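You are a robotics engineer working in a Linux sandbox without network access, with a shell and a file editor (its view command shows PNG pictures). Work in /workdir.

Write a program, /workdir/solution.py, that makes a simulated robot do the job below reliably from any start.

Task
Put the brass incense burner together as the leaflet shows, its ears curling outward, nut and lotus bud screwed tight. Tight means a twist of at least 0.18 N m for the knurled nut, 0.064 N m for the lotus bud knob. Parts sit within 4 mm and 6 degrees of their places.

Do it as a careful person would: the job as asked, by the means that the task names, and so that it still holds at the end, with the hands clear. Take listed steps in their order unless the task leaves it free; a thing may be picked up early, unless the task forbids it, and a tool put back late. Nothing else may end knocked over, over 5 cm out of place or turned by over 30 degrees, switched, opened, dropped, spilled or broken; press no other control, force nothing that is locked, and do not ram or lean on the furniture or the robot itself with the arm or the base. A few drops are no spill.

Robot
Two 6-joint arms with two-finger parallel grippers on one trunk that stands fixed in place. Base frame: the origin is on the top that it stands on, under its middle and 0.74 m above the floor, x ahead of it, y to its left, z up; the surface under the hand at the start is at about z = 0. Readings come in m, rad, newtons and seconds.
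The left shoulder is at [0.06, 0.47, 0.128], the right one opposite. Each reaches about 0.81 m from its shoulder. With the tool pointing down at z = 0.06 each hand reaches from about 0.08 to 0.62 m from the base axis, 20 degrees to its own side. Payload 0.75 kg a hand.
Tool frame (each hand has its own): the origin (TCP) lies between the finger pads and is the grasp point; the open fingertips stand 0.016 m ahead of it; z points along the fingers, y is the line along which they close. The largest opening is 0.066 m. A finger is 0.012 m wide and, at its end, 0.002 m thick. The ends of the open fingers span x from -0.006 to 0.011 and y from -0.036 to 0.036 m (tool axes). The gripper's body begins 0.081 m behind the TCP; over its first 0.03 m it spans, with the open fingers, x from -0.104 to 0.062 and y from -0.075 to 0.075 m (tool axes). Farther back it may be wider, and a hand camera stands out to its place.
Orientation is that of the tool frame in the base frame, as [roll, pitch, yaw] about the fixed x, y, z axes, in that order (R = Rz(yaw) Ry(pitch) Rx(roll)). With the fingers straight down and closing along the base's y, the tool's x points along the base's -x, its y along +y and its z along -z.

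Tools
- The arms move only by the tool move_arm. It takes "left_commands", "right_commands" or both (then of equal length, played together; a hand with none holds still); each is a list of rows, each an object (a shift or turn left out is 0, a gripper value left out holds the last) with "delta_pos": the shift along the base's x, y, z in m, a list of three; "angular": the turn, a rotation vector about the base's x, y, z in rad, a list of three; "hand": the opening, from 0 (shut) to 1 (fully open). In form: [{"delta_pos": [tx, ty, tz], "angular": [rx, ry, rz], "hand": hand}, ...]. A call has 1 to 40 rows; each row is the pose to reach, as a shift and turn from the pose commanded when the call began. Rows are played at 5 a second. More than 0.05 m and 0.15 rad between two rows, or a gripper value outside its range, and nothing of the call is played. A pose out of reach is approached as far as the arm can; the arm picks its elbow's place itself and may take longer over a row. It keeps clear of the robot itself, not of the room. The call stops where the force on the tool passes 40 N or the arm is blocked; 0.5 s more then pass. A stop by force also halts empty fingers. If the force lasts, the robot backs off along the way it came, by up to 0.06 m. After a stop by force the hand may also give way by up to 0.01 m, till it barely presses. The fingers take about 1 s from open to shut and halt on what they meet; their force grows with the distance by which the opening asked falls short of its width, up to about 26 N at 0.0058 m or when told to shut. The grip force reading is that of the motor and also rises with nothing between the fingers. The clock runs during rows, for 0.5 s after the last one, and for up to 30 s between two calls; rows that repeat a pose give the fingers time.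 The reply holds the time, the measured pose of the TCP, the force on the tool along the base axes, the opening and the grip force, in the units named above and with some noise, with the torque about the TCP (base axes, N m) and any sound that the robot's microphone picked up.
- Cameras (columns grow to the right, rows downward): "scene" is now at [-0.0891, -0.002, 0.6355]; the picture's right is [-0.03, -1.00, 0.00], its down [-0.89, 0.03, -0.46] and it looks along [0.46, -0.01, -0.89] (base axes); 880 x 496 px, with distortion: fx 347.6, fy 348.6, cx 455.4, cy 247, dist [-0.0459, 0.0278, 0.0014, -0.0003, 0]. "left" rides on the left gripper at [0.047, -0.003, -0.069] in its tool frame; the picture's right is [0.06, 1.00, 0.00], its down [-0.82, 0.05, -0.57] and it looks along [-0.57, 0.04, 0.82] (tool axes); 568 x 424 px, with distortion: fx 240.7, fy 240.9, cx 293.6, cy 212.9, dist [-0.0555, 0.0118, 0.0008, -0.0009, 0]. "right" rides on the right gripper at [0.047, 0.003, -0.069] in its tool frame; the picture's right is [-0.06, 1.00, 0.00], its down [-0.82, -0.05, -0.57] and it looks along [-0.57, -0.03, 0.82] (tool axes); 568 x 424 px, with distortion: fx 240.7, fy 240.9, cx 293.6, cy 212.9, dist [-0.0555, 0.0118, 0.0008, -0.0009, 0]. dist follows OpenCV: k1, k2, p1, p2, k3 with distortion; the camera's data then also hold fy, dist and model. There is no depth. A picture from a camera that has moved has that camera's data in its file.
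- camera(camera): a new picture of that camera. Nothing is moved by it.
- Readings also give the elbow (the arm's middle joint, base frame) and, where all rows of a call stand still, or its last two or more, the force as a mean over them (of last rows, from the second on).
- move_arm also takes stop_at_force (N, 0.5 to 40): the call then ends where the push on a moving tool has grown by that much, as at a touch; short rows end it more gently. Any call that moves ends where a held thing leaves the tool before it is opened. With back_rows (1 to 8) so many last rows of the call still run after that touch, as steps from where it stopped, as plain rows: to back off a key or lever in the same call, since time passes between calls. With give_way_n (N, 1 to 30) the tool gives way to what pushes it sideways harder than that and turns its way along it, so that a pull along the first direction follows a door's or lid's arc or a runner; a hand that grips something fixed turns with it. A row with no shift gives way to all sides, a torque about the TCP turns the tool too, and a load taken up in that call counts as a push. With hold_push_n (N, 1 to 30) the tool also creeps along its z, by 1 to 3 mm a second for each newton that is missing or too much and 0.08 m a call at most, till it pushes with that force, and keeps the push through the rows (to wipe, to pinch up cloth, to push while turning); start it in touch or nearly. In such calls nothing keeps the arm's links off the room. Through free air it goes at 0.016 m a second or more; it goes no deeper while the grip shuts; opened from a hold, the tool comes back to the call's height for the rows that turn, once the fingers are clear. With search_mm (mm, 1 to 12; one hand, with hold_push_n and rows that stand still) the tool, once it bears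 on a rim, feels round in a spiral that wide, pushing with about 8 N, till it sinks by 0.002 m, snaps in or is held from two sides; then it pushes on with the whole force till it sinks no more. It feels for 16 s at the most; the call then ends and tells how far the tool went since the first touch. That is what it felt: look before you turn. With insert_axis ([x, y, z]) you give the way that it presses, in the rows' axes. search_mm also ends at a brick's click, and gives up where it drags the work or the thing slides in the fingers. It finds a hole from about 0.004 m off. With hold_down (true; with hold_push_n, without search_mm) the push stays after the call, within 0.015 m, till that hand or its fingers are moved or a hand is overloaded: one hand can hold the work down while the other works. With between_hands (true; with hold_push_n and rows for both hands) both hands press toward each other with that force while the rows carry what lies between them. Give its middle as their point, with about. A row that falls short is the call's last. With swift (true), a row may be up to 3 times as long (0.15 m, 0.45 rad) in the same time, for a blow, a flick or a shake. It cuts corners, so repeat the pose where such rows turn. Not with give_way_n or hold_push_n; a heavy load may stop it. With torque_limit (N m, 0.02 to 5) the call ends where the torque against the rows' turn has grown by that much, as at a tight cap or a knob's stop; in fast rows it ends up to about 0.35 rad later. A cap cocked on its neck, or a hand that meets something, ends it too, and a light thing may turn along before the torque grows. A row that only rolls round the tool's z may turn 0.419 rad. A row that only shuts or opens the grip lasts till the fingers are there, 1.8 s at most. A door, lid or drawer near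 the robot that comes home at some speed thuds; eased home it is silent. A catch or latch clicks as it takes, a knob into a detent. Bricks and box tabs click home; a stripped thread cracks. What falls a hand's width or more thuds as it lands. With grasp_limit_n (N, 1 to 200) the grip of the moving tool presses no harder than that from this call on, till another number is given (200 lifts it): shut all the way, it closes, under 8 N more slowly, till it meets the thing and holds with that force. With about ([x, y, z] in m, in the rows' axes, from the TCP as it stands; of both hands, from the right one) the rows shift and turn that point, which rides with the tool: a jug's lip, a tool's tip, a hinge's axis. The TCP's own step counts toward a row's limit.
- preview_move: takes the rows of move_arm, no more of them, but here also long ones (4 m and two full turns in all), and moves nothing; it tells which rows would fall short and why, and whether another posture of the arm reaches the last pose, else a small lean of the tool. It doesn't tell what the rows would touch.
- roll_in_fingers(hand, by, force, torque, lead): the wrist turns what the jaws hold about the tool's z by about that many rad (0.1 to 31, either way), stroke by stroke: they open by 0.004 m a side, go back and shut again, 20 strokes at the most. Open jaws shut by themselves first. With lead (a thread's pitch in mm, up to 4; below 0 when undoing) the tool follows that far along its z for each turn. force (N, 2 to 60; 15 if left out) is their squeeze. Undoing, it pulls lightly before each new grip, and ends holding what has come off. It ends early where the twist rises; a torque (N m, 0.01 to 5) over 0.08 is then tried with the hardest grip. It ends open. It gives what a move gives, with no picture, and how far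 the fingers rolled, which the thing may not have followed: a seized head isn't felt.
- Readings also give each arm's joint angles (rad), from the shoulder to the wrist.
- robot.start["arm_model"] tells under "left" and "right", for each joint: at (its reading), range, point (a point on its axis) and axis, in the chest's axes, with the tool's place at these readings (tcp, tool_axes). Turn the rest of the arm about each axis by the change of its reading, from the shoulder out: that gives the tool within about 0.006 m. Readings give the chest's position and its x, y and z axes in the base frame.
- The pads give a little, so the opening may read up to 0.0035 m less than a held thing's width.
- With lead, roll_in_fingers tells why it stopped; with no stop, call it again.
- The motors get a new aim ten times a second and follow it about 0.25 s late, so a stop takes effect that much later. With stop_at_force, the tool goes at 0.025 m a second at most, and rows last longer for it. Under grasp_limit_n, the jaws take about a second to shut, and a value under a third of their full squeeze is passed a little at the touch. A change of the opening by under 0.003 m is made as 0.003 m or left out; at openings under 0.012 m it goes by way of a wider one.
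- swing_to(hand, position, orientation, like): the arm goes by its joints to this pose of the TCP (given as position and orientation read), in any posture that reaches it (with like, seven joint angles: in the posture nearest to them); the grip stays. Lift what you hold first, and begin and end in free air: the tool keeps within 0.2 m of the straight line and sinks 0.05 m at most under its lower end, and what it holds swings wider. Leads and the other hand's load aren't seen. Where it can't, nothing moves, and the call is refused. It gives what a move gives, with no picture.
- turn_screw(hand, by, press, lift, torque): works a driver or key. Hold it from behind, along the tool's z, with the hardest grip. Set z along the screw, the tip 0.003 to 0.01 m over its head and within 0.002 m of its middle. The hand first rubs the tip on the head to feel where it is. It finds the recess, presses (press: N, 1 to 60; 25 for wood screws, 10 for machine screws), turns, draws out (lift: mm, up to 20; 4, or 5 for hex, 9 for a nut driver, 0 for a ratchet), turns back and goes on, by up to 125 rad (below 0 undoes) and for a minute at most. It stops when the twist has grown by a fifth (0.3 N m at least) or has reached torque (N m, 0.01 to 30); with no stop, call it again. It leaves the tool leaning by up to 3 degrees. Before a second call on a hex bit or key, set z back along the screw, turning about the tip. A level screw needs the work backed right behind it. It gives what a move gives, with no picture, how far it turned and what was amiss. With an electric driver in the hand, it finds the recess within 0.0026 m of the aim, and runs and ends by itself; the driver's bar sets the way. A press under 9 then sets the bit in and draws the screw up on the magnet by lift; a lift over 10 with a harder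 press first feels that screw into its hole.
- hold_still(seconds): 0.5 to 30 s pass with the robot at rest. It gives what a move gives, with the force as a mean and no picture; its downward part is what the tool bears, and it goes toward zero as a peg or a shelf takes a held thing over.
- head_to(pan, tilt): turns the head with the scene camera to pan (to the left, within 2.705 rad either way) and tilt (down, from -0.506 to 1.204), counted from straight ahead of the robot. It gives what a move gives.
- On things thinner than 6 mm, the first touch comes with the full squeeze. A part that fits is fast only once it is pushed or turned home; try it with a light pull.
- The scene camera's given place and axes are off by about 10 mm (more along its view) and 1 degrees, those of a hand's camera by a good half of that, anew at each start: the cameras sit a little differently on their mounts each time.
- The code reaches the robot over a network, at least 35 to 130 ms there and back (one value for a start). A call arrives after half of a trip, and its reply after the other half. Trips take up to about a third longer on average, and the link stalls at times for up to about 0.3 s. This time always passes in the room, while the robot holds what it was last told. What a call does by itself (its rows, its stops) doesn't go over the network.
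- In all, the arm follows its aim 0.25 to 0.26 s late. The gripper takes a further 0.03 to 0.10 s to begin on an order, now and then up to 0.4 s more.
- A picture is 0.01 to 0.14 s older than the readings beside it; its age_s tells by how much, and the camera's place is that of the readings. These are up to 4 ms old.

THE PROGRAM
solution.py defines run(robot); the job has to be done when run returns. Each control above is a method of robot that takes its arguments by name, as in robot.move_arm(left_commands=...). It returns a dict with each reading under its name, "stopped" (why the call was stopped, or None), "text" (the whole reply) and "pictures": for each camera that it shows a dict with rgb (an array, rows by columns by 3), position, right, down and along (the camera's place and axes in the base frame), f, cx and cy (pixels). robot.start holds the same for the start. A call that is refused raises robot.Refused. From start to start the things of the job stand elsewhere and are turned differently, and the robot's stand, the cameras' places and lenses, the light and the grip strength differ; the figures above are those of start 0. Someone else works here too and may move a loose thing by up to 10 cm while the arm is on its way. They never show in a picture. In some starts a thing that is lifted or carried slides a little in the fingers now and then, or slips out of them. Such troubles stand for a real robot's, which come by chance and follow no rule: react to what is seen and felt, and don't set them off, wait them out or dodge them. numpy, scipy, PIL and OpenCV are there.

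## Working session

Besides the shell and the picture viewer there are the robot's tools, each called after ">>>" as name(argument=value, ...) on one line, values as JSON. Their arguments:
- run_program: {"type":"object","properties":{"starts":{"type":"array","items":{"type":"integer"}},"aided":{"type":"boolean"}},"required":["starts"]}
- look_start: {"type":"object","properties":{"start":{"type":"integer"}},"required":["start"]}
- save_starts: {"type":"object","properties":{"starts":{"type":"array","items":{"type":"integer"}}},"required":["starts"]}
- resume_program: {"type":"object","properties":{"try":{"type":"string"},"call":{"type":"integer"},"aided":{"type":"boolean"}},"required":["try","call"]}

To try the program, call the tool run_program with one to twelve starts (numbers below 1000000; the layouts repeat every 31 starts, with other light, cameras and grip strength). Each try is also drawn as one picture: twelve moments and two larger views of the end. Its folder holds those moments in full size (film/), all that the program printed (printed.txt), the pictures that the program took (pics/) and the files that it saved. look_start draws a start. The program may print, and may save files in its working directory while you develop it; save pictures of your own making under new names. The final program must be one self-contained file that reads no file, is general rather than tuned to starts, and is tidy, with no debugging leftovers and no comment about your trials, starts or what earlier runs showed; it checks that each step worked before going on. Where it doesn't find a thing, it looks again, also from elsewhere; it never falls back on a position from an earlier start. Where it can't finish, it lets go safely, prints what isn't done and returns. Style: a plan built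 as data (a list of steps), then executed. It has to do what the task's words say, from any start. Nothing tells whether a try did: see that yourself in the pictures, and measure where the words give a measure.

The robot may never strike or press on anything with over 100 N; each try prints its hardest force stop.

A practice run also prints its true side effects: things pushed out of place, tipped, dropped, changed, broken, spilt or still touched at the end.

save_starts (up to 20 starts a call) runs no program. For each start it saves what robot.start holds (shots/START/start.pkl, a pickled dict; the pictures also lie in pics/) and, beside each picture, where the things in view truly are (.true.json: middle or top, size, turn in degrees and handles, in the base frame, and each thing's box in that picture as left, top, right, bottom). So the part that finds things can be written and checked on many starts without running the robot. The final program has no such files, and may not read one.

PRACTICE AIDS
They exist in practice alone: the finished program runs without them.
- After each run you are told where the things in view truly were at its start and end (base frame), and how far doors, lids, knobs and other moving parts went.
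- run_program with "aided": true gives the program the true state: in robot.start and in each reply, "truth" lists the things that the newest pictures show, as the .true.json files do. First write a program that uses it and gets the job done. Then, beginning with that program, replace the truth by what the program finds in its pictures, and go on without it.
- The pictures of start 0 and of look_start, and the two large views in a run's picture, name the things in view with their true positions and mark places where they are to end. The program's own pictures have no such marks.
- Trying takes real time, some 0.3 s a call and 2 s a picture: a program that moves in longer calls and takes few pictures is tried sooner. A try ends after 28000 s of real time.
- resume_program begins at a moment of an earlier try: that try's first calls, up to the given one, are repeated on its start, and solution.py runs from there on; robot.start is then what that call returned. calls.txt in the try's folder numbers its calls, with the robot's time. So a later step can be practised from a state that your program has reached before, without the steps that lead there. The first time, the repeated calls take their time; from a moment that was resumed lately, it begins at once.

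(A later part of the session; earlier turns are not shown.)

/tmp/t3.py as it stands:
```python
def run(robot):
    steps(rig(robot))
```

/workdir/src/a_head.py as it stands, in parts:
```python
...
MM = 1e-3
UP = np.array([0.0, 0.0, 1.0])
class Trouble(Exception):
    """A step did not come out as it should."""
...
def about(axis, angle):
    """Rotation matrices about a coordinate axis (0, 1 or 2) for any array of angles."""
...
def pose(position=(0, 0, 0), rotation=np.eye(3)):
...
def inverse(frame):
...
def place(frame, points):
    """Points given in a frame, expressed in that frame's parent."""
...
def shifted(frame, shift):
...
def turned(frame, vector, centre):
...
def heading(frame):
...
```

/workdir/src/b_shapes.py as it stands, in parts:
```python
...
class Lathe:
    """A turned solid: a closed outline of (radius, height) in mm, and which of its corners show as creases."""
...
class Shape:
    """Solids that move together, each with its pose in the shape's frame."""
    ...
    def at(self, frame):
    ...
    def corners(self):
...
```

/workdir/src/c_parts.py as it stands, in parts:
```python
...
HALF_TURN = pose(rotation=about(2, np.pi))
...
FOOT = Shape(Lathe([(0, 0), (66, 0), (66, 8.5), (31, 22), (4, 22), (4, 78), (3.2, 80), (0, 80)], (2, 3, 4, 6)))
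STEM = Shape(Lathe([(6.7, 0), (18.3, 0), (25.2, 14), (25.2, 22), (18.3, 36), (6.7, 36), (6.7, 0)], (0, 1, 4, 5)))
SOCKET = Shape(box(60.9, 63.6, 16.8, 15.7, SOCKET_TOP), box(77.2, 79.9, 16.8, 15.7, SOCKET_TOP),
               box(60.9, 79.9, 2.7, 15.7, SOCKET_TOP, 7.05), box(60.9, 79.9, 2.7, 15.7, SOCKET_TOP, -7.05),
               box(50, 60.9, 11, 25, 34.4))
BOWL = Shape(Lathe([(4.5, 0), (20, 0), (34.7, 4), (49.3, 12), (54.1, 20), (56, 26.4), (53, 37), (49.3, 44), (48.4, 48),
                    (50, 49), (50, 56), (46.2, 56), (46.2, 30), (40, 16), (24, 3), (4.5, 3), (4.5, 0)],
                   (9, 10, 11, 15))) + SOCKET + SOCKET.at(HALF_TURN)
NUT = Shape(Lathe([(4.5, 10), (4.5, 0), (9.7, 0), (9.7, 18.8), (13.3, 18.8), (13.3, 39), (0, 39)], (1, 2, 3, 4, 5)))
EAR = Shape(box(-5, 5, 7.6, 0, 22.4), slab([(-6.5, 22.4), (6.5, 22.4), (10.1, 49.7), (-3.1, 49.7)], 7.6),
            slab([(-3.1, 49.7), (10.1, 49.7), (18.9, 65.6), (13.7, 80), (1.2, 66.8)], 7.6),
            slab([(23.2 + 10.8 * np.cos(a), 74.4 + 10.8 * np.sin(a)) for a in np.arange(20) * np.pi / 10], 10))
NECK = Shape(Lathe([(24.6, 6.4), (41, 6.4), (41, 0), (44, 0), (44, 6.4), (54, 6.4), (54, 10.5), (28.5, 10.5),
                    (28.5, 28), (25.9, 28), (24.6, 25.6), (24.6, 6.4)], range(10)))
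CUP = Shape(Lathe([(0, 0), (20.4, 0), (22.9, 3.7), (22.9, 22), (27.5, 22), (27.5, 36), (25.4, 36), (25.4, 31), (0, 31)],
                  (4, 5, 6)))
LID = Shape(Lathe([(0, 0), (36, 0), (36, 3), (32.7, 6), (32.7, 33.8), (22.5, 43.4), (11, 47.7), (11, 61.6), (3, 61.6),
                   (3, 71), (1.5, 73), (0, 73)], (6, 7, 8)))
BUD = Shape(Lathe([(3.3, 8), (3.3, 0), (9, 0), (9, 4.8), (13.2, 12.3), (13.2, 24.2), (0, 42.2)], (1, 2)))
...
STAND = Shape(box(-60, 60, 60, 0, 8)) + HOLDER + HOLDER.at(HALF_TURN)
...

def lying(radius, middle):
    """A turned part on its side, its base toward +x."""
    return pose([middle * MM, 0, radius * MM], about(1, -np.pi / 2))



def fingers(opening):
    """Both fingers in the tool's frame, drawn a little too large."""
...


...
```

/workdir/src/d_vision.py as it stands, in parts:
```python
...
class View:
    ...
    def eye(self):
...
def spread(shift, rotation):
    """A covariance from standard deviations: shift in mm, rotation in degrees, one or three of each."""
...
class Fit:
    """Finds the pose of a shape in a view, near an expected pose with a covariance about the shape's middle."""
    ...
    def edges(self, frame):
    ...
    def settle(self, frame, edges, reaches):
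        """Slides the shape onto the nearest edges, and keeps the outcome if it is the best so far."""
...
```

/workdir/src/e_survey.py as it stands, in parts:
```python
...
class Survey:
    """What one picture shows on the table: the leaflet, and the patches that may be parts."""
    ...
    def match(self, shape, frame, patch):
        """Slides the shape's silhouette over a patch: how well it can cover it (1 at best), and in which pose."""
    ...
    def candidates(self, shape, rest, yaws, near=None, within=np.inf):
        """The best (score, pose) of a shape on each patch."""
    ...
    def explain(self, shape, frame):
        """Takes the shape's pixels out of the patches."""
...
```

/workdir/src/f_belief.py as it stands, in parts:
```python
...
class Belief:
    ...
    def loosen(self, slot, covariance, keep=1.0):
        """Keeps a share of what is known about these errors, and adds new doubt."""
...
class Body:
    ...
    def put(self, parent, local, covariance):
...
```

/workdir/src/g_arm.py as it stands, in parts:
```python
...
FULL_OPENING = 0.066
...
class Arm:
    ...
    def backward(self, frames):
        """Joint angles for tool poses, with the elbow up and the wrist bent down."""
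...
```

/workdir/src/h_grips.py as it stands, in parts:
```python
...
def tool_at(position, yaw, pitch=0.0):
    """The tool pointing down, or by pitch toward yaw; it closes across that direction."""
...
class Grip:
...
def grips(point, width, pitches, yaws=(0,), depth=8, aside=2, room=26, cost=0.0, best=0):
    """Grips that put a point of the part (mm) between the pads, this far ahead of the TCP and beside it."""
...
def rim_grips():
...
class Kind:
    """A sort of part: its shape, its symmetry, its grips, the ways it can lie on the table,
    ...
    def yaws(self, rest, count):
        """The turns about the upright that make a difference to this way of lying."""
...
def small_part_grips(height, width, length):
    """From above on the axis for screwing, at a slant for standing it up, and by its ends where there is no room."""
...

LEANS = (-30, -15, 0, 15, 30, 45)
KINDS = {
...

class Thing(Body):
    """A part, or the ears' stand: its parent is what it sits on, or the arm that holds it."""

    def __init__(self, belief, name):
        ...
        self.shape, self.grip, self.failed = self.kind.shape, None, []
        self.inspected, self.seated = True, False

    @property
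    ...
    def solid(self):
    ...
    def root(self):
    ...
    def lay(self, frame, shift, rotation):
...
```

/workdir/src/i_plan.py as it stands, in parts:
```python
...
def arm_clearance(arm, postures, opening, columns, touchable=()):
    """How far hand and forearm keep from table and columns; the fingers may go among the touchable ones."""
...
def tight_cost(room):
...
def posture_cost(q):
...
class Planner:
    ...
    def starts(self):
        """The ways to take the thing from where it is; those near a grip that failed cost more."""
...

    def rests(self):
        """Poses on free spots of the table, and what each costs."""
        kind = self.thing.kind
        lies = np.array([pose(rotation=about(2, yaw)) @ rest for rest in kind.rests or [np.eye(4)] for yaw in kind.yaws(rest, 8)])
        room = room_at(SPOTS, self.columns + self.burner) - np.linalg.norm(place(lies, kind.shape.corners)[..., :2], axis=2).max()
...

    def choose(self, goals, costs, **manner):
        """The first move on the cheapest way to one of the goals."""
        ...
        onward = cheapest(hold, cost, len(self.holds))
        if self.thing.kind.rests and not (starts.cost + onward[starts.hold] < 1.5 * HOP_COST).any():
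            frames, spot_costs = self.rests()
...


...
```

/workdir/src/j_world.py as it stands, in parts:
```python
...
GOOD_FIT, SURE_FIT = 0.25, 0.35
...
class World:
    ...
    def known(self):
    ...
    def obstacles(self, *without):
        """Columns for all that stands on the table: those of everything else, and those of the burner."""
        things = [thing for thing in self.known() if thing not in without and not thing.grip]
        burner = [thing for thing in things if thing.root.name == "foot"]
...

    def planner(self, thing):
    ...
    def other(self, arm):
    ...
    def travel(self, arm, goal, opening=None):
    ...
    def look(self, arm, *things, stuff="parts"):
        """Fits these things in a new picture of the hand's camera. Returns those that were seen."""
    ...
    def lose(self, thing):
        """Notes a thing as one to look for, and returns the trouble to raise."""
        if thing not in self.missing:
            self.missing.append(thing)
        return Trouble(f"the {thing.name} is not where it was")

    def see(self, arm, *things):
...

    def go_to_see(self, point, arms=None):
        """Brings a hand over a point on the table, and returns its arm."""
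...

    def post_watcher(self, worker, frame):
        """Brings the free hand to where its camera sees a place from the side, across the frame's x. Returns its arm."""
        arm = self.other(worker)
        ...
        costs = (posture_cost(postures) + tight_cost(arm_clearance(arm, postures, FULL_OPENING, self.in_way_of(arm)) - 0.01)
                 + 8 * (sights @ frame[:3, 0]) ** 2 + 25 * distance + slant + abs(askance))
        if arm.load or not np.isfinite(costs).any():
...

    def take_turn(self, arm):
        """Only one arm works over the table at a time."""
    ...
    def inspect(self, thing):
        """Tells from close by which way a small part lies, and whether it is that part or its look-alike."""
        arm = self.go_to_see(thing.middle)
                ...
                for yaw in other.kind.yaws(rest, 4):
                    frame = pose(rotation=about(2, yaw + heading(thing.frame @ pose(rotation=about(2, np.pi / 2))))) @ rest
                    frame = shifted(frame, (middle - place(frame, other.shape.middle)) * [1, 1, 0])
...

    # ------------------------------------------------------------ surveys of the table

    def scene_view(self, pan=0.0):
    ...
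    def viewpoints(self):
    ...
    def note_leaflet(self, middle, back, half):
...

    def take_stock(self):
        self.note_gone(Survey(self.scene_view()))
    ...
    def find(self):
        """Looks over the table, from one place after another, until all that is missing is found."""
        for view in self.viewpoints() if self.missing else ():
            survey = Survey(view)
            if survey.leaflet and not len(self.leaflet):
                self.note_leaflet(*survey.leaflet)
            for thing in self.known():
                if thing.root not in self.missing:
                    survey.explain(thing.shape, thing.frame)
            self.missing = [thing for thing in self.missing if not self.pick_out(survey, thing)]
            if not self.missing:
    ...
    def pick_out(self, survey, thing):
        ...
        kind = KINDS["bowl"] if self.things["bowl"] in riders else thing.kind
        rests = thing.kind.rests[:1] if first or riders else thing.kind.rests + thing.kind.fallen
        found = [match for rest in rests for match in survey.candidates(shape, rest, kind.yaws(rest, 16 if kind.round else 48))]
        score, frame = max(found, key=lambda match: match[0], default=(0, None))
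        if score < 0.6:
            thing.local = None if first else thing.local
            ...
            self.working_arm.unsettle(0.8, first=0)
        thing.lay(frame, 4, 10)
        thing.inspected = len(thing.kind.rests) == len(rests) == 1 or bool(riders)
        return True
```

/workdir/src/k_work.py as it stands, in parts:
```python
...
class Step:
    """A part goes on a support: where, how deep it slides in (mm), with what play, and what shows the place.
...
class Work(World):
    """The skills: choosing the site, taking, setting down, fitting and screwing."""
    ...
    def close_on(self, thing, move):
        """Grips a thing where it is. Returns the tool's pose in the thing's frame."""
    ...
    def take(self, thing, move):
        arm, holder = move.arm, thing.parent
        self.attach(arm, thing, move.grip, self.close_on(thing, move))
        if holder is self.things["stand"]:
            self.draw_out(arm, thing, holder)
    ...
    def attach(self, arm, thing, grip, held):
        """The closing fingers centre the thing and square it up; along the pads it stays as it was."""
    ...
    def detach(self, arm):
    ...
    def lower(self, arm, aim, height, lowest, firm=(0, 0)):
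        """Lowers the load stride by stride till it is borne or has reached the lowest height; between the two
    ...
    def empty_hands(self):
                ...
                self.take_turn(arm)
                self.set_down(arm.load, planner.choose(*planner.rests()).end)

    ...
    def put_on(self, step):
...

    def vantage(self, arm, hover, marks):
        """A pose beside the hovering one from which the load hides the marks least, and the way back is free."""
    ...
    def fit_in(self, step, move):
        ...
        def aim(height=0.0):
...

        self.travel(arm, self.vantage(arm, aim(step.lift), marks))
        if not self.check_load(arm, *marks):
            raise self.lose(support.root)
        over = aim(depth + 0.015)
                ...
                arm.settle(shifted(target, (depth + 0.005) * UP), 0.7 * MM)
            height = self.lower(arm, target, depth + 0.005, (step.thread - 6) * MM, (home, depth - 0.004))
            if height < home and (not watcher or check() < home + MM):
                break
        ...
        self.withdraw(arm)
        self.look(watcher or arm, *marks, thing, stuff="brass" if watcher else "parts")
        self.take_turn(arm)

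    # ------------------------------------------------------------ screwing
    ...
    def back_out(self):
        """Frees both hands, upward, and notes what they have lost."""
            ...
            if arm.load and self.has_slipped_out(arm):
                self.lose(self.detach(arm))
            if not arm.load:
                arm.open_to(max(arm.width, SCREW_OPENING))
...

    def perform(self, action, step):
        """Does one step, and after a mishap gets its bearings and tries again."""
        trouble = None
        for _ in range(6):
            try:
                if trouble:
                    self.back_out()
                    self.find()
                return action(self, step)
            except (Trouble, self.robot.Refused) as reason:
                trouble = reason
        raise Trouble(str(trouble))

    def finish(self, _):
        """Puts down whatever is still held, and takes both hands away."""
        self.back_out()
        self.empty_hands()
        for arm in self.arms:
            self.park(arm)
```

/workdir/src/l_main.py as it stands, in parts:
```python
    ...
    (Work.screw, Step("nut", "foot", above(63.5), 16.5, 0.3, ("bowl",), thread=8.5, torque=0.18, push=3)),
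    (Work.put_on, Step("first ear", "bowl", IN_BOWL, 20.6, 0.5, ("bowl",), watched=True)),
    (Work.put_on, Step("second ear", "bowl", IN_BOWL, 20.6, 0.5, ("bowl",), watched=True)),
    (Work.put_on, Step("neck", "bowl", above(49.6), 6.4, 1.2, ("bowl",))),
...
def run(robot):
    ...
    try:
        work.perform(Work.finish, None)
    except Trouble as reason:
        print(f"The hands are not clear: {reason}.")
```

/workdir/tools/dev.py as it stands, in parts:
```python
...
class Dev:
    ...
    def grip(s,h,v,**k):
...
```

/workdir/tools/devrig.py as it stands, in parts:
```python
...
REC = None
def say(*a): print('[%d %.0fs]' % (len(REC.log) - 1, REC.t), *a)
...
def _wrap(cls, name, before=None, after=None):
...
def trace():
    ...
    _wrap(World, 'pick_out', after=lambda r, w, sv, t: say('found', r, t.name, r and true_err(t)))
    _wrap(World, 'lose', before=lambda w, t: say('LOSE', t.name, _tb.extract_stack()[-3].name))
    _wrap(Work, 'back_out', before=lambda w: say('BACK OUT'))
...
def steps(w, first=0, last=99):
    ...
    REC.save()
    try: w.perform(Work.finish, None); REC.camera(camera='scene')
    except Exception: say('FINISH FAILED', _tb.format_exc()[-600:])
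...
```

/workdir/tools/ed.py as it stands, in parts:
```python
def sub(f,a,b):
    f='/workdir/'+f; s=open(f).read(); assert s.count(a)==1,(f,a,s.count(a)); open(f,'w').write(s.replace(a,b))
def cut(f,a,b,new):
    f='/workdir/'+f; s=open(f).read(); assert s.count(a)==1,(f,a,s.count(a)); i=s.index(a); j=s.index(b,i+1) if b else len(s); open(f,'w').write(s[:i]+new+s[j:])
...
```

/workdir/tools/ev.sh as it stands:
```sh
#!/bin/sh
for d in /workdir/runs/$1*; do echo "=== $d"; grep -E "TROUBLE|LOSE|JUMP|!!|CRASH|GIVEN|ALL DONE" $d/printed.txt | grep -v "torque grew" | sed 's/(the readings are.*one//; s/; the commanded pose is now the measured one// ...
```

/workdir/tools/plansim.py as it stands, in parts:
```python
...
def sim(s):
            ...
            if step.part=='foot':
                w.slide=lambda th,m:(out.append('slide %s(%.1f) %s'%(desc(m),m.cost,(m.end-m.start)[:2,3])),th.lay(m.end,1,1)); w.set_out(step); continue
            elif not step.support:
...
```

```bash
cd /workdir/tools; python - <<'EOF'
from ed import *
cut(C,'def lying(radius, middle):','def fingers(','''def lying(a, b):
    """A turned part on its side, touching the table with two corners (radius, height) of its outline."""
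    rotation = about(1, np.arctan2(b[0] - a[0], b[1] - a[1]) - np.pi / 2)
    return pose(rotation @ [a[0] + b[0], 0, -a[1] - b[1]] * MM / 2, rotation)


def upside_down(height):
    return pose(height * MM * UP, about(1, np.pi))


def flat(side):
    """An ear on one of its faces."""
    rotation = about(0, side * np.radians(89))
    return pose(4.5 * MM * UP - rotation @ EAR.middle, rotation)


''')
sub(C,'''BOWL = Shape(Lathe([(4.5, 0), (20, 0), (34.7, 4), (49.3, 12), (54.1, 20), (56, 26.4), (53, 37), (49.3, 44), (48.4, 48),
                    (50, 49), (50, 56), (46.2, 56), (46.2, 30), (40, 16), (24, 3), (4.5, 3), (4.5, 0)],
                   (9, 10, 11, 15))) + SOCKET + SOCKET.at(HALF_TURN)''','''SOCKETS = SOCKET + SOCKET.at(HALF_TURN)
BASIN = Shape(Lathe([(4.5, 0), (20, 0), (34.7, 4), (49.3, 12), (54.1, 20), (56, 26.4), (53, 37), (49.3, 44), (48.4, 48),
                     (50, 49), (50, 56), (46.2, 56), (46.2, 30), (40, 16), (24, 3), (4.5, 3), (4.5, 0)], (9, 10, 11, 15)))
BOWL = BASIN + SOCKETS''')
cut(H,'LEANS = (-30','class Thing','''def ear_grips():
    """By its faces; or by its edges, which is all that an ear offers that lies flat."""
    by_faces = [grip for yaw, cost in ((0, 0), (180, 1.5)) for grip in grips((2, 0, 38), 7.6, (-45, *LEANS), [yaw], depth=6, cost=cost)]
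    blade = pose([1.3 * MM, 0, 33 * MM], about(1, np.radians(7.5)))
    by_edges = (grips((0, 0, 0), 13.1, (-45, 45), (90, -90), depth=15, aside=4, room=20, cost=5)
                + grips((0, 0, 0), 13.1, (-90, 90), (90, -90), depth=13, aside=4, room=20, cost=5))
    return by_faces + [Grip(blade @ grip.frame, grip.width, grip.opening, grip.cost) for grip in by_edges]


def body_grips(height, width, depth=8):
    """From above for carrying, and at a slant for standing it up again."""
    return grips((0, 0, height), width, LEANS, depth=depth) + grips((0, 0, height), width, (-60, -45, 60), depth=depth, cost=3)


LEANS = (-30, -15, 0, 15, 30, 45)
KINDS = {
    "foot": Kind(FOOT, 16, grips((0, 0, 40), 8, LEANS, room=30)),
    "bowl": Kind(BOWL, 2, rim_grips()),
    "stand": Kind(STAND, 2, []),
    "neck": Kind(NECK, 16, grips((0, 0, 21), 57, LEANS)),
    "lid": Kind(LID, 16, body_grips(57, 22), fallen=[lying((36, 3), (32.7, 33.8))]),
    "cup": Kind(CUP, 16, body_grips(32, 55), fallen=[lying((22.9, 3.7), (27.5, 22))]),
    "stem": Kind(STEM, 16, body_grips(18, 50.4, 5), fallen=[lying((25.2, 14), (25.2, 22))]),
    "nut": Kind(NUT, 16, small_part_grips(28.5, 26.6, 39), [lying((13.3, 0), (13.3, 39)), np.eye(4)], [upside_down(39)], 0.02),
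    "bud": Kind(BUD, 16, small_part_grips(18.5, 27, 41), [lying((13.3, 0), (13.3, 42)), np.eye(4)], haze=0.06),
    "ear": Kind(EAR, 1, ear_grips(), [flat(1), flat(-1)], haze=0.015),
}


''')
sub(H,'''        self.inspected, self.seated = True, False
''','''        self.inspected, self.seated, self.hollows = True, False, []
''')
sub(H,'''    """A part, or the ears' stand: its parent is what it sits on, or the arm that holds it."""''',
'''    """A part, or the ears' stand: its parent is what it sits on, or the arm that holds it.
    Its hollows are the seats that it may have dropped into, each a support and a pose on that."""''')
sub(P,'''    def rests(self):
        """Poses on free spots of the table, and what each costs."""
        kind = self.thing.kind
        lies = np.array([pose(rotation=about(2, yaw)) @ rest for rest in kind.rests or [np.eye(4)] for yaw in kind.yaws(rest, 8)])''',
'''    def rests(self, *more_ways):
        """Poses on free spots of the table, and what each costs."""
        kind = self.thing.kind
        lies = np.array([pose(rotation=about(2, yaw)) @ rest for rest in (*kind.rests, *more_ways) for yaw in kind.yaws(rest, 8)])''')
sub(P,"if self.thing.kind.rests and not (starts.cost","if not (starts.cost")
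sub(K,"planner.choose(*planner.rests()).end)","planner.choose(*planner.rests(np.eye(4))).end)")
# looking
cut(J,'    def go_to_see(self, point, arms=None):','    def post_watcher','''    def go_to_see(self, point, arms=None, across=0 * UP):
        """Brings a hand over a point, so that a given direction runs across its picture. Returns its arm."""
        tools = np.array([tool_at(point, yaw, pitch) @ pose([-0.03, 0, -0.085])
                          for yaw in np.arange(12) * np.pi / 6 for pitch in (-0.3, 0, 0.3, 0.6)])
        loose, burner = self.obstacles()
        costs = []
        for arm in arms or self.arms:
            postures = arm.backward(tools)
            room = arm_clearance(arm, postures, FULL_OPENING, loose + burner)
            costs.append(posture_cost(postures) + tight_cost(room - 0.015) + 3 * (tools[:, :3, 0] @ across) ** 2
                         + 100 * bool(arm.load) + 0.5 * (arm is not self.working_arm))
        if not np.isfinite(costs).any():
            raise Trouble("no hand gets there to look")
        k, best = np.unravel_index(np.argmin(costs), np.shape(costs))
        arm = self.take_turn((arms or self.arms)[k])
        self.travel(arm, tools[best], None if arm.load else FULL_OPENING)
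        return arm

''')
sub(J,'''        """Brings the free hand to where its camera sees a place from the side, across the frame's x. Returns its arm."""''',
'''        """Brings the free hand to where its camera sees a place along the worker's line of closing. Returns its arm."""''')
sub(J,'''                 + 8 * (sights @ frame[:3, 0]) ** 2 + 25 * distance + slant + abs(askance))''',
'''                 + 8 * (sights @ np.cross(worker.frame[:3, 1], UP)) ** 2 + 12 * np.maximum(sights @ frame[:3, 0] - 0.4, 0)
                 + 25 * distance + slant + abs(askance))''')
sub(J,'''                    frame = pose(rotation=about(2, yaw + heading(thing.frame @ pose(rotation=about(2, np.pi / 2))))) @ rest''',
'''                    frame = pose(rotation=about(2, yaw + heading(thing.frame @ inverse(rest)))) @ rest''')
sub(J,'"""Tells from close by which way a small part lies,','"""Tells from close by which way a part lies,')
sub(J,'''    # ------------------------------------------------------------ surveys of the table
''','''    def find_sockets(self):
        """The bowl may have turned unseen: its round body tells nothing of that, so the sockets are sought all round."""
        bowl = self.things["bowl"]
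        arm = self.go_to_see(bowl.middle + 0.07 * UP, across=bowl.frame[:3, 0])
        self.see(arm, bowl)
        view, basin = arm.view(), BASIN.at(bowl.frame)
        fits = [Fit(view, SOCKETS, frame, spread(0.5, [0.3, 0.3, 4]), basin)
                for frame in bowl.frame @ pose(rotation=about(2, np.radians(np.arange(-90, 90, 6))))]
        for fit in fits:
            fit.settle(fit.frame, fit.edges(fit.frame), (6, 4, 3, 2))
        fit = max(fits, key=lambda other: other.quality)
        if fit.quality < GOOD_FIT:
            raise self.lose(bowl.root)
        bowl.root.local = turned(bowl.root.local, heading(inverse(bowl.frame) @ fit.frame) * UP, bowl.middle)
        self.belief.loosen(bowl.root.slot, spread(0, [0, 0, 2]))
        self.see(arm, bowl)

    def look_in_hollows(self, thing):
        """Tells whether a thing that slipped out has dropped into a seat."""
        while thing.hollows:
            support, local = thing.hollows.pop()
            frame, spot = thing.frame, support.frame @ local
            arm = self.go_to_see(place(spot, thing.shape.middle) + 0.03 * UP, across=spot[:3, 0] * (not thing.kind.round))
            self.look(arm, support)
            thing.put(support, local, spread(1, 2))
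            if self.fit(arm, arm.view(), thing).quality > SURE_FIT and self.look(arm, thing):
                thing.seated = thing.on_burner
                return True
            thing.lay(frame, 5, 30)
        return False

    # ------------------------------------------------------------ surveys of the table
''')
sub(J,"self.missing = [thing for thing in self.missing if not self.pick_out(survey, thing)]",
"self.missing = [thing for thing in self.missing if not (self.pick_out(survey, thing) or self.look_in_hollows(thing))]")
cut(J,'        rests = thing.kind.rests[:1] if first','        if score < 0.6:','''        rests, fallen = (thing.kind.rests[:1], []) if first or riders else (thing.kind.rests, thing.kind.fallen)
        found = [(score - 0.08 * odd, frame, odd) for odd, ways in enumerate((rests, fallen)) for rest in ways
                 for score, frame in survey.candidates(shape, rest, kind.yaws(rest, 16 if kind.round else 48))]
        score, frame, odd = max(found, key=lambda match: match[0], default=(0, None, 0))
''')
sub(J,"        thing.inspected = len(thing.kind.rests) == len(rests) == 1 or bool(riders)\n","        thing.inspected, thing.seated = len(thing.kind.rests) == 1 and not odd, False\n")
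sub(J,"""        things = [thing for thing in self.known() if thing not in without and not thing.grip]""",
"""        things = [thing for thing in self.known() if thing not in without and not thing.grip]""")
# work
sub(K,'''        self.attach(arm, thing, move.grip, self.close_on(thing, move))
''','''        held = self.close_on(thing, move)
        thing.hollows = [(holder, thing.local)] if holder else []
        self.attach(arm, thing, move.grip, held)
''')
sub(K,'''        self.travel(arm, self.vantage(arm, aim(step.lift), marks))
''','''        self.travel(arm, self.vantage(arm, aim(step.lift), marks))
        thing.hollows = [(support, shifted(seat, step.thread * MM * UP))]
''')
sub(K,'''            height = self.lower(arm, target, depth + 0.005, (step.thread - 6) * MM, (home, depth - 0.004))
''','''            height = self.lower(arm, target, depth + 0.005, (step.thread - 8) * MM, (home, depth - 0.004))
            if height < (step.thread - 5.5) * MM:
                raise self.lose(support.root)
''')
sub(K,'''    def vantage(self''','''    def put_in_socket(self, step):
        if not self.things[step.part].seated:
            self.find_sockets()
        self.put_on(step)

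    def vantage(self''')
sub(K,'''        self.look(watcher or arm, *marks, thing, stuff="brass" if watcher else "parts")
        self.take_turn(arm)
''','''        seen = self.look(watcher or arm, *marks, thing, stuff="brass" if watcher else "parts")
        self.take_turn(arm)
        if thing not in seen and self.has_fallen(thing):
            raise Trouble(f"the {thing.name} has fallen off")
''')
sub(J,'''    def take_stock(self):''','''    def survey(self, view, *without):
        """What a view shows on the table besides the things whose places are known."""
        survey = Survey(view)
        if survey.leaflet and not len(self.leaflet):
            self.note_leaflet(*survey.leaflet)
        for thing in self.known():
            if thing.root not in self.missing and thing not in without:
                survey.explain(thing.shape, thing.frame)
        return survey

    def has_fallen(self, thing):
        """Whether a part that was put on shows up on the table."""
        return self.pick_out(self.survey(next(self.viewpoints())), thing)

    def take_stock(self):''')
cut(J,'''            survey = Survey(view)
            if survey.leaflet and not len''','            self.missing = [thing for','''            survey = self.survey(view)
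''')
sub(J,"    def survey(self, view, *without):","    def survey(self, view):")
sub(J,"if thing.root not in self.missing and thing not in without:","if thing.root not in self.missing:")
cut(K,'    def perform(self, action, step):','    def finish','''    def perform(self, action, step):
        """Does one step, and after a mishap gets its bearings and tries again."""
        trouble, searches = None, 0
        for _ in range(10):
            try:
                if trouble:
                    self.back_out()
                    searches += 1
                    self.find()
                    searches = 0
                return action(self, step)
            except (Trouble, self.robot.Refused) as reason:
                trouble = reason
            if searches == 2:
                break
        raise Trouble(str(trouble))

''')
sub(K,'''        """Puts down whatever is still held, and takes both hands away."""
''','''        """Puts down whatever is still held, and takes both hands away."""
''')
sub(L,'''    try:
        work.perform(Work.finish, None)''','''    try:
        work.missing.clear()
        work.perform(Work.finish, None)''')
sub(L,'(Work.put_on, Step("first ear"','(Work.put_in_socket, Step("first ear"')
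sub(L,'(Work.put_on, Step("second ear"','(Work.put_in_socket, Step("second ear"')
sub(DEV,"try: w.perform(Work.finish, None)","try: w.missing.clear(); w.perform(Work.finish, None)")
sub(DEV,"    _wrap(World, 'lose',","""    _wrap(World, 'find_sockets', before=lambda w: say('SOCKETS from %.1f' % np.degrees(heading(w.things['bowl'].frame))), after=lambda r, w: say('SOCKETS to %.1f' % np.degrees(heading(w.things['bowl'].frame)), REC.truth.get('bowl', {}).get('yaw')))
    _wrap(World, 'has_fallen', after=lambda r, w, t: say('UNSEEN', t.name, r))
    _wrap(World, 'lose',""")
sub('tools/ev.sh','TROUBLE|LOSE','TROUBLE|UNSEEN|LOSE')
EOF
cd /workdir; cat tools/mk.sh; sed -i 's/w.slide=lambda th,m:(/w.slide=lambda th,m:(/' tools/plansim.py; cd tools; (OMP_NUM_THREADS=1 python plansim.py 'range(0,31,2)' > /tmp/p0.txt 2>&1 &); OMP_NUM_THREADS=1 timeout 570 python plansim.py 'range(1,31,2)' > /tmp/p1.txt 2>&1; sort -n /tmp/p0.txt /tmp/p1.txt | sed 's/  */ /g; s/stem://; s/ bowl:/ B/; s/ nut:/ n/g; s/ ear:/ E/g; s/ neck:/ N/; s/ cup:/ C/; s/ lid:/ L/; s/ bud:/ b/g'
```

```text
#!/bin/sh
cd /workdir; cat src/[a-y]_*.py tools/devrig.py $1 > solution.py; python -m py_compile solution.py
0 r+0(0) Bl+0(7) nr-39(6),r+0 El+30(5),W84/220 El+0(7),W96/220 Nr+0(0) Cr+0(0) Ll+15(0) bl+0(11),r+50,r+0 23s
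1 l+0(0) n*,l-39(3) b*,l+0(8) Br+0(7) nl+0(0) Er+30(4),W85/220 Er+0(4),W95/250 Nl+0(0) Cl+0(0) Lr+30(1) bl+0(11),l+50,l+0 26s
2 slide l+0(0.0) [-0.03 -0.05] l+0(0) b*,r-39(3) Br+0(6) nl-39(9),l+0 Er+30(4),W76/220 Er+0(8),W89/220 Nl-15(0) Cl+0(0) Lr-30(1) bl+0(0) 22s
3 slide r+0(0.1) [-0.01 -0.02] r+0(0) n*,r+0(8) Br+25(8) nr-33(6),r+0 Er+45(8),W121/190 El+0(9),W119/250 Nr+0(0) Cr+0(0) Ll+30(1) br-39(7),r+0 28s
4 r-15(0) Bl+0(7) nr+0(11),r-39,l+0 El+30(5),W73/220 El+0(8),W92/220 Nr+0(0) Cr+0(0) Ll+15(0) br-39(6),r+0 19s
5 r-15(0) Bl+0(8) nr+0(11),r-39,r+0 El+30(5),W79/220 El+0(9),W86/250 Nr+0(0) Cr+0(0) Ll+30(1) bl+45(14),r+50,r+0 22s
6 slide r+0(0.5) [0. 0.12] r+0(0) Bl+0(5) nr-33(6),r+0 El+0(2),W98/250 El+15(3),W97/250 Nr-15(1) Cr+15(0) Ll+0(0) br-22(16),r-39,l+0 24s
7 slide r+0(0.0) [-0.02 0.03] r+0(0) n*,l+22(11),l-39 Bl+0(7) nr+0(0) El+30(4),W75/220 El+0(9),W120/220 Nr+0(0) Cr+0(0) Ll+45(3) bl-22(12),r+50,r+0 29s
8 slide r+45(2.3) [-0.07 0.25] r+30(2) Bl+0(4) nr-22(12),r-39,l+0 El+0(2),W113/220 El+0(7),W98/220 Nl+30(2) Cr+45(2) Ll+0(0) br+0(11),r+50,l+0 22s
9 l+0(0) Br+0(7) nl+50(9),l+0 Er+30(5),W78/220 Er+0(8),W87/250 Nl+0(0) Cl+0(0) Lr+30(1) bl+0(11),l+50,l+0 23s
10 r+0(0) n*,r-33(5) Bl+0(7) nr+0(0) El+30(4),W64/220 El+0(9),W124/250 Nr+0(0) Cr+0(0) Ll+30(1) br+50(7),r+0 22s
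11 slide r+0(0.1) [-0.07 -0.04] r+0(0) Bl+25(8) nr-39(9),r+0 Er-30(4),W108/220 El-15(9),W93/250 Nr+0(0) Cr-15(1) Lr+30(1) br-39(6),r+0 20s
12 l+0(0) b*,l+50(3) Br+0(7) nl+0(12),l-39,l+0 Er+30(4),W73/220 Er+0(9),W92/220 Nl+0(0) Cl+0(0) Lr+30(1) bl+0(0) 23s
13 slide r+0(0.2) [-0.04 0. ] r+0(0) n*,r+44(5) Bl+0(6) nr+0(0) El+30(4),W79/220 El+0(7),W101/220 Nr+0(0) Cr-30(5) Ll+30(1) bl-22(12),r+50,r+0 35s
14 slide r+0(0.2) [ 0.04 -0.07] l+0(0) b*,l+50(4) Br+0(5) nl-22(17),l-39,l+0 Er+0(3),W86/250 Er+0(9),W109/220 Nl+0(0) Cl-15(0) Lr+15(0) br+0(0) 23s
15 r-30(1) n*,r+45(15),r-39 Bl+0(4) nl+0(0) El+0(2),W95/220 El+0(9),W115/220 Nr-30(1) Cr-30(1) Ll+0(0) br-22(12),l+50,l+0 26s
16 slide l+0(0.0) [-0.03 -0.03] l+0(0) b*,l+0(8) Br+0(7) nl-39(6),l+0 Er+30(4),W77/220 Er+0(7),W88/250 Nl+0(0) Cl-15(0) Lr+30(1) bl-22(12),l+50,l+0 36s
17 slide l+0(0.1) [-0.01 0.01] l-15(0) Bl+0(4) nr-39(6),l+0 El+0(2),W93/250 El+0(4),W87/220 Nr+30(1) Cr+30(1) Ll+0(0) bl+50(7),l+0 17s
18 l+15(0) b*,l+0(8) Bl+0(4) nr+45(13),l-39,l+0 El+0(2),W86/250 El+0(8),W109/250 Nr+30(1) Cr-30(1) Ll+0(0) bl+0(12),l+50,l+0 31s
19 l+0(0) n*,r-33(4) b*,l+50(4) Bl+0(5) nl+0(0) El+0(2),W89/220 El+0(3),W91/250 Nr+15(0) Cr+15(1) Ll+15(0) bl+0(1) 18s
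20 slide l+0(0.0) [0.02 0.03] r+0(0) b*,l-33(7) Bl+0(4) nr-22(12),r-39,r+0 El+0(2),W90/250 El+0(9),W120/250 Nr+15(0) Cr+15(0) Ll+0(0) bl+0(0) 22s
21 slide l+0(0.2) [ 0.02 -0.08] r+0(0) b*,l+0(8) Br+0(6) nl-39(6),r+0 Er+15(4),W93/250 Er+0(9),W87/220 Nl-15(0) Cl+0(0) Lr+15(0) bl+0(11),l+50,l+0 35s
22 slide r+0(0.6) [-0.08 0.14] r+0(0) b*,l+50(4) Bl+0(4) nr+50(7),r+0 El+0(2),W97/250 El+0(8),W98/220 Nr-15(0) Cr-15(0) Lr+15(0) bl+0(0) 14s
23 slide l+0(0.5) [-0.1 -0.1] l+0(0) b*,r+50(4) Br+0(6) nl-39(6),r+0 Er+15(3),W97/250 Er+0(6),W98/220 Nl+0(0) Cl+0(0) Lr-15(1) bl+0(0) 24s
24 r+0(0) n*,l-33(6) b*,r-39(3) Bl+0(5) nl+0(0) El+0(3),W97/220 El+0(7),W98/220 Nr-15(0) Cr+15(0) Ll+0(0) bl+0(0) 24s
25 r+0(0) n*,r-33(3) Bl+0(6) nr+0(0) El+15(3),W79/220 El+0(9),W101/220 Nr+0(0) Cr+0(0) Ll+15(0) br+0(11),r+50,r+0 25s
26 l+0(0) b*,r+0(9),l+50 Br+0(8) nl+0(11),l-39,l+0 Er+30(5),W76/220 Er+0(7),W89/250 Nl+0(0) Cl+0(0) Ll+30(1) bl+0(0) 31s
27 r+0(0) Bl+0(7) nr-33(7),r+0 El+30(5),W84/220 El+0(7),W96/220 Nr+0(0) Cr+0(0) Ll+30(1) br-39(6),r+0 20s
28 slide r+0(0.3) [-0.08 0.02] r+0(0) n*,r+22(11),r-39 Bl+0(7) nr+0(0) El+30(4),W81/220 El+0(9),W115/220 Nr+0(0) Cr+0(0) Ll+30(1) bl-39(6),r+0 25s
29 l+15(0) Bl+0(7) nr+0(11),r-39,r+0 El+30(5),W76/220 El+0(8),W89/220 Nr+0(0) Cr+0(0) Ll+15(1) bl+50(6),r+0 23s
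```

```bash
cd /workdir/tools; python - <<'EOF'
from ed import *
sub(J,'''        if thing not in self.missing:
            self.missing.append(thing)
''','''        if thing not in self.missing:
            self.missing.append(thing)
            thing.hollows += [(thing.parent, thing.local)] if isinstance(thing.parent, Thing) else []
''')
sub(J,'''        return self.pick_out(self.survey(next(self.viewpoints())), thing)''','''        view = next(self.viewpoints())
        self.take_stock()
        return self.pick_out(self.survey(view), thing)''')
sub(K,'''                self.lose(self.detach(arm))
''','''                thing = self.detach(arm)
                thing.local = shifted(thing.local, -thing.solid.corners[:, 2].min() * UP)
                self.lose(thing)
''')
sub(J,'''        thing.lay(frame, 4, 10)
        thing.inspected''','''        thing.lay(frame, 4, 10)
        thing.hollows.clear()
        thing.inspected''')
sub(DEV,"    _wrap(World, 'lose',","""    _wrap(World, 'look_in_hollows', after=lambda r, w, t: say('HOLLOW', t.name, r))
    _wrap(World, 'lose',""")
EOF
cd /workdir; sh tools/mk.sh /tmp/t3.py
```

```text
(no output)
```

>>> run_program(starts=[39,42,45,46,49,53,54,33], aided=true)

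```text
start 39: the program ran to its end; ended at 593 s after 391 calls; force stops 0; side effects: none; picture: runs/025_start39/film.png
truly, at the start (base frame, m): burner foot middle [0.411, -0.142, 0.04], turned -180.0 degrees; burner stem middle [0.298, -0.368, 0.018], turned -37.0 degrees; burner bowl middle [0.154, 0.056, 0.028], turned 169.0 degrees; burner ear middle [0.267, 0.193, 0.05], turned -52.0 degrees; burner ear middle [0.219, 0.255, 0.05], turned 128.0 degrees; burner neck middle [0.189, -0.182, 0.014], turned 175.0 degrees; copper ash cup middle [0.199, -0.306, 0.018], turned 170.0 degrees; burner lid middle [0.478, 0.238, 0.037], turned -113.0 degrees; knurled nut middle [0.032, -0.302, 0.013], turned 44.0 degrees; lotus bud knob middle [0.186, -0.068, 0.013], turned -34.0 degrees; ear stand middle [0.243, 0.224, 0.014], turned -52.0 degrees; leaflet middle [0.618, -0.175, 0.133], turned -85.0 degrees
truly, at the end (base frame, m): burner foot middle [0.351, 0.097, 0.04], turned -179.0 degrees; burner bowl middle [0.352, 0.096, 0.088], turned -152.0 degrees; burner ear middle [0.267, 0.193, 0.05], turned -52.0 degrees; burner ear middle [0.219, 0.255, 0.05], turned 128.0 degrees; burner neck middle [0.189, -0.182, 0.014], turned 175.0 degrees; copper ash cup middle [0.199, -0.306, 0.018], turned 170.0 degrees; burner lid middle [0.478, 0.238, 0.037], turned -113.0 degrees; knurled nut middle [0.032, -0.302, 0.013], turned 44.0 degrees; lotus bud knob middle [0.186, -0.068, 0.013], turned -34.0 degrees; ear stand middle [0.243, 0.224, 0.014], turned -52.0 degrees; leaflet middle [0.618, -0.175, 0.133], turned -85.0 degrees
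                                                                                                                                                                                                                                                                                                                                                                                                                                                                                           
[382 578s] BACK OUT

start 42: the program ran to its end; ended at 1061 s after 685 calls; force stops 0; side effects: none; picture: runs/025_start42/film.png
truly, at the start (base frame, m): burner foot middle [0.384, -0.054, 0.04], turned -63.0 degrees; burner stem middle [0.295, -0.219, 0.018], turned -127.0 degrees; burner bowl middle [0.44, 0.287, 0.028], turned 134.0 degrees; burner ear middle [0.14, 0.166, 0.05], turned -112.0 degrees; burner ear middle [0.17, 0.238, 0.05], turned 68.0 degrees; burner neck middle [0.373, -0.344, 0.014], turned -14.0 degrees; copper ash cup middle [0.188, -0.005, 0.018], turned 60.0 degrees; burner lid middle [0.337, 0.096, 0.037], turned 174.0 degrees; knurled nut middle [0.196, -0.228, 0.013], turned 75.0 degrees; lotus bud knob middle [0.204, -0.321, 0.013], turned -90.0 degrees; ear stand middle [0.155, 0.202, 0.014], turned -112.0 degrees; leaflet middle [0.638, -0.086, 0.133], turned -94.0 degrees
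truly, at the end (base frame, m): burner foot middle [0.293, -0.056, 0.04], turned -68.0 degrees; burner bowl middle [0.293, -0.055, 0.088], turned 92.0 degrees; burner ear middle [0.296, -0.139, 0.122], turned -88.0 degrees; burner ear middle [0.291, 0.029, 0.122], turned 92.0 degrees; burner neck middle [0.294, -0.054, 0.123], turned 33.0 degrees; burner lid middle [0.293, -0.053, 0.156], turned 140.0 degrees; lotus bud knob middle [0.293, -0.053, 0.203], turned 117.0 degrees; ear stand middle [0.154, 0.2, 0.014], turned -111.0 degrees
                                                                                                                                                                                                                                                                                                                                                                                                                                                                                          
[676 1048s] BACK OUT

start 45: the program ran to its end; ended at 1043 s after 684 calls; force stops 0; side effects: none; picture: runs/025_start45/film.png
truly, at the start (base frame, m): burner foot middle [0.128, 0.046, 0.04], turned 93.0 degrees; burner stem middle [0.248, 0.135, 0.018], turned -80.0 degrees; burner bowl middle [0.237, -0.144, 0.028], turned -117.0 degrees; burner ear middle [0.304, -0.376, 0.05], turned 74.0 degrees; burner ear middle [0.281, -0.45, 0.05], turned -106.0 degrees; burner neck middle [0.036, 0.225, 0.014], turned -75.0 degrees; copper ash cup middle [0.209, 0.403, 0.018], turned 73.0 degrees; burner lid middle [-0.069, -0.227, 0.037], turned 62.0 degrees; knurled nut middle [0.079, 0.334, 0.013], turned 170.0 degrees; lotus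 bud knob middle [0.249, 0.047, 0.013], turned -95.0 degrees
truly, at the end (base frame, m): burner foot middle [0.157, -0.019, 0.04], turned 92.0 degrees; burner bowl middle [0.158, -0.019, 0.088], turned -74.0 degrees; burner ear middle [0.135, 0.062, 0.122], turned 106.0 degrees; burner ear middle [0.181, -0.099, 0.122], turned -74.0 degrees; burner neck middle [0.157, -0.018, 0.123], turned -58.0 degrees; copper ash cup middle [0.157, -0.018, 0.133], turned 112.0 degrees; burner lid middle [0.157, -0.019, 0.156], turned -105.0 degrees; lotus bud knob middle [0.157, -0.019, 0.203], turned -30.0 degrees; ear stand middle [0.293, -0.414, 0.014], turned 75.0 degrees
                                                                                                                                                                                                                                                                                                                                                                                                                                                                                          
[675 1028s] BACK OUT

start 46: the program ran to its end; ended at 1180 s after 737 calls; force stops 0; side effects: none; picture: runs/025_start46/film.png
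truly, at the start (base frame, m): burner foot middle [0.219, 0.116, 0.04], turned -155.0 degrees; burner stem middle [0.121, -0.245, 0.018], turned -176.0 degrees; burner bowl middle [0.475, 0.401, 0.028], turned -29.0 degrees; burner ear middle [0.321, 0.366, 0.05], turned -86.0 degrees; burner ear middle [0.317, 0.444, 0.05], turned 94.0 degrees; burner neck middle [0.286, -0.162, 0.014], turned -88.0 degrees; copper ash cup middle [0.217, -0.295, 0.018], turned -13.0 degrees; burner lid middle [0.406, 0.193, 0.037], turned 168.0 degrees; knurled nut middle [0.074, 0.033, 0.013], turned 98.0 degrees; lotus bud knob middle [0.451, -0.004, 0.013], turned -149.0 degrees; ear stand middle [0.319, 0.405, 0.014], turned -86.0 degrees
truly, at the end (base frame, m): burner foot middle [0.218, 0.116, 0.04], turned -157.0 degrees; burner bowl middle [0.218, 0.116, 0.088], turned -128.0 degrees; burner ear middle [0.27, 0.182, 0.122], turned 52.0 degrees; burner ear middle [0.166, 0.05, 0.122], turned -128.0 degrees; burner neck middle [0.219, 0.115, 0.123], turned -86.0 degrees; burner lid middle [0.219, 0.114, 0.156], turned -12.0 degrees; lotus bud knob middle [0.219, 0.114, 0.203], turned -100.0 degrees; ear stand middle [0.319, 0.405, 0.014], turned -83.0 degrees
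                                                                                                                                                                                                                                                                                                                                                                                                                                                                                          
[728 1168s] BACK OUT

start 49: the program ran to its end; ended at 994 s after 623 calls; force stops 0; side effects: none; picture: runs/025_start49/film.png
truly, at the start (base frame, m): burner foot middle [0.25, 0.107, 0.04], turned -56.0 degrees; burner stem middle [0.206, -0.069, 0.018], turned -27.0 degrees; burner bowl middle [-0.005, 0.196, 0.028], turned -105.0 degrees; burner ear middle [0.298, 0.438, 0.05], turned -84.0 degrees; burner ear middle [0.291, 0.516, 0.05], turned 96.0 degrees; burner neck middle [0.358, -0.209, 0.014], turned -28.0 degrees; copper ash cup middle [0.186, -0.286, 0.018], turned -19.0 degrees; burner lid middle [0.406, 0.255, 0.037], turned 115.0 degrees; knurled nut middle [0.094, -0.019, 0.013], turned -54.0 degrees; lotus bud knob middle [0.298, 0.265, 0.013], turned -171.0 degrees; ear stand middle [0.294, 0.477, 0.014], turned -84.0 degrees; leaflet middle [0.593, 0.155, 0.133], turned -84.0 degrees
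truly, at the end (base frame, m): burner foot middle [0.249, 0.107, 0.04], turned -58.0 degrees; burner bowl middle [0.249, 0.107, 0.088], turned -143.0 degrees; burner ear middle [0.316, 0.157, 0.122], turned 37.0 degrees; burner ear middle [0.182, 0.057, 0.122], turned -143.0 degrees; burner neck middle [0.25, 0.106, 0.123], turned -145.0 degrees; burner lid middle [0.251, 0.106, 0.156], turned 112.0 degrees; lotus bud knob middle [0.251, 0.106, 0.203], turned 139.0 degrees; ear stand middle [0.298, 0.478, 0.014], turned -83.0 degrees; leaflet middle [0.593, 0.155, 0.133], turned -84.0 degrees
                                                                                                                                                                                                                                                                                                                                                                                                                                                                                           
[614 982s] BACK OUT

start 53: the program ran to its end; ended at 1011 s after 648 calls; force stops 0; side effects: none; picture: runs/025_start53/film.png
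truly, at the start (base frame, m): burner foot middle [0.273, -0.109, 0.04], turned 173.0 degrees; burner stem middle [0.154, -0.122, 0.018], turned 1.0 degrees; burner bowl middle [0.351, 0.142, 0.028], turned -115.0 degrees; burner ear middle [0.218, 0.287, 0.05], turned -95.0 degrees; burner ear middle [0.226, 0.365, 0.05], turned 85.0 degrees; burner neck middle [0.27, -0.418, 0.014], turned -177.0 degrees; copper ash cup middle [0.097, -0.287, 0.018], turned 145.0 degrees; burner lid middle [0.449, -0.25, 0.037], turned 47.0 degrees; knurled nut middle [0.283, -0.257, 0.013], turned 157.0 degrees; lotus bud knob middle [0.178, 0.15, 0.013], turned 21.0 degrees; ear stand middle [0.222, 0.326, 0.014], turned -95.0 degrees; leaflet middle [0.636, -0.057, 0.133], turned -93.0 degrees
truly, at the end (base frame, m): burner foot middle [0.211, 0.029, 0.04], turned 164.0 degrees; burner bowl middle [0.211, 0.028, 0.088], turned -140.0 degrees; burner ear middle [0.275, 0.081, 0.122], turned 40.0 degrees; burner ear middle [0.146, -0.026, 0.122], turned -140.0 degrees; burner neck middle [0.211, 0.029, 0.123], turned 109.0 degrees; burner lid middle [0.212, 0.03, 0.156], turned -45.0 degrees; lotus bud knob middle [0.212, 0.03, 0.203], turned 153.0 degrees; ear stand middle [0.223, 0.325, 0.014], turned -94.0 degrees
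                                                                                                                                                                                                                                                                                                                                                                                                                                                                                           
[639 996s] BACK OUT

start 54: the program ran to its end; ended at 447 s after 248 calls; force stops 0; side effects: none; picture: runs/025_start54/film.png
truly, at the start (base frame, m): burner foot middle [0.282, 0.13, 0.04], turned 7.0 degrees; burner stem middle [0.121, 0.246, 0.018], turned 78.0 degrees; burner bowl middle [-0.001, -0.271, 0.028], turned -45.0 degrees; burner ear middle [0.211, -0.317, 0.05], turned 120.0 degrees; burner ear middle [0.249, -0.385, 0.05], turned -60.0 degrees; burner neck middle [-0.002, 0.251, 0.014], turned -73.0 degrees; copper ash cup middle [0.285, 0.442, 0.018], turned 85.0 degrees; burner lid middle [-0.046, -0.111, 0.037], turned -179.0 degrees; knurled nut middle [0.258, 0.28, 0.013], turned -169.0 degrees; lotus bud knob middle [0.236, -0.062, 0.013], turned 179.0 degrees; ear stand middle [0.23, -0.351, 0.014], turned 120.0 degrees
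truly, at the end (base frame, m): burner foot middle [0.191, 0.043, 0.04], turned 9.0 degrees; burner stem middle [0.191, 0.043, 0.042], turned 75.0 degrees; burner bowl middle [0.191, 0.043, 0.088], turned 144.0 degrees; burner ear middle [0.211, -0.317, 0.05], turned 120.0 degrees; burner ear middle [0.249, -0.385, 0.05], turned -60.0 degrees; burner neck middle [-0.002, 0.251, 0.014], turned -73.0 degrees; copper ash cup middle [0.285, 0.442, 0.018], turned 85.0 degrees; burner lid middle [-0.046, -0.111, 0.037], turned -179.0 degrees; knurled nut middle [0.476, 0.222, 0.02], turned 44.0 degrees; lotus bud knob middle [0.376, 0.152, 0.021], turned -104.0 degrees; ear stand middle [0.23, -0.351, 0.014], turned 120.0 degrees
                                                                                                                                                                                                                                                                                                                                                                                                                                                                                           
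[239 435s] BACK OUT

start 33: the program ran to its end; ended at 888 s after 570 calls; force stops 0; side effects: none; picture: runs/025_start33/film.png
truly, at the start (base frame, m): burner foot middle [0.213, 0.104, 0.04], turned 106.0 degrees; burner stem middle [0.314, 0.309, 0.018], turned -140.0 degrees; burner bowl middle [0.131, -0.112, 0.028], turned 88.0 degrees; burner ear middle [0.294, -0.246, 0.05], turned 76.0 degrees; burner ear middle [0.274, -0.322, 0.05], turned -104.0 degrees; burner neck middle [0.039, 0.148, 0.014], turned 99.0 degrees; copper ash cup middle [0.172, 0.353, 0.018], turned 72.0 degrees; burner lid middle [0.059, -0.269, 0.037], turned 159.0 degrees; knurled nut middle [0.032, 0.343, 0.013], turned 111.0 degrees; lotus bud knob middle [0.303, -0.044, 0.013], turned 133.0 degrees; ear stand middle [0.284, -0.284, 0.014], turned 76.0 degrees
truly, at the end (base frame, m): burner foot middle [0.19, 0.061, 0.04], turned 107.0 degrees; burner bowl middle [0.19, 0.06, 0.088], turned 50.0 degrees; burner ear middle [0.244, 0.124, 0.122], turned 50.0 degrees; burner ear middle [0.135, -0.003, 0.122], turned -130.0 degrees; burner neck middle [0.19, 0.059, 0.123], turned 104.0 degrees; burner lid middle [0.19, 0.058, 0.156], turned -45.0 degrees; lotus bud knob middle [0.19, 0.058, 0.203], turned -127.0 degrees; ear stand middle [0.283, -0.283, 0.014], turned 74.0 degrees
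                                                                                                                                                                                                                                                                                                                                                                                                                                                                                           
[561 876s] BACK OUT
```

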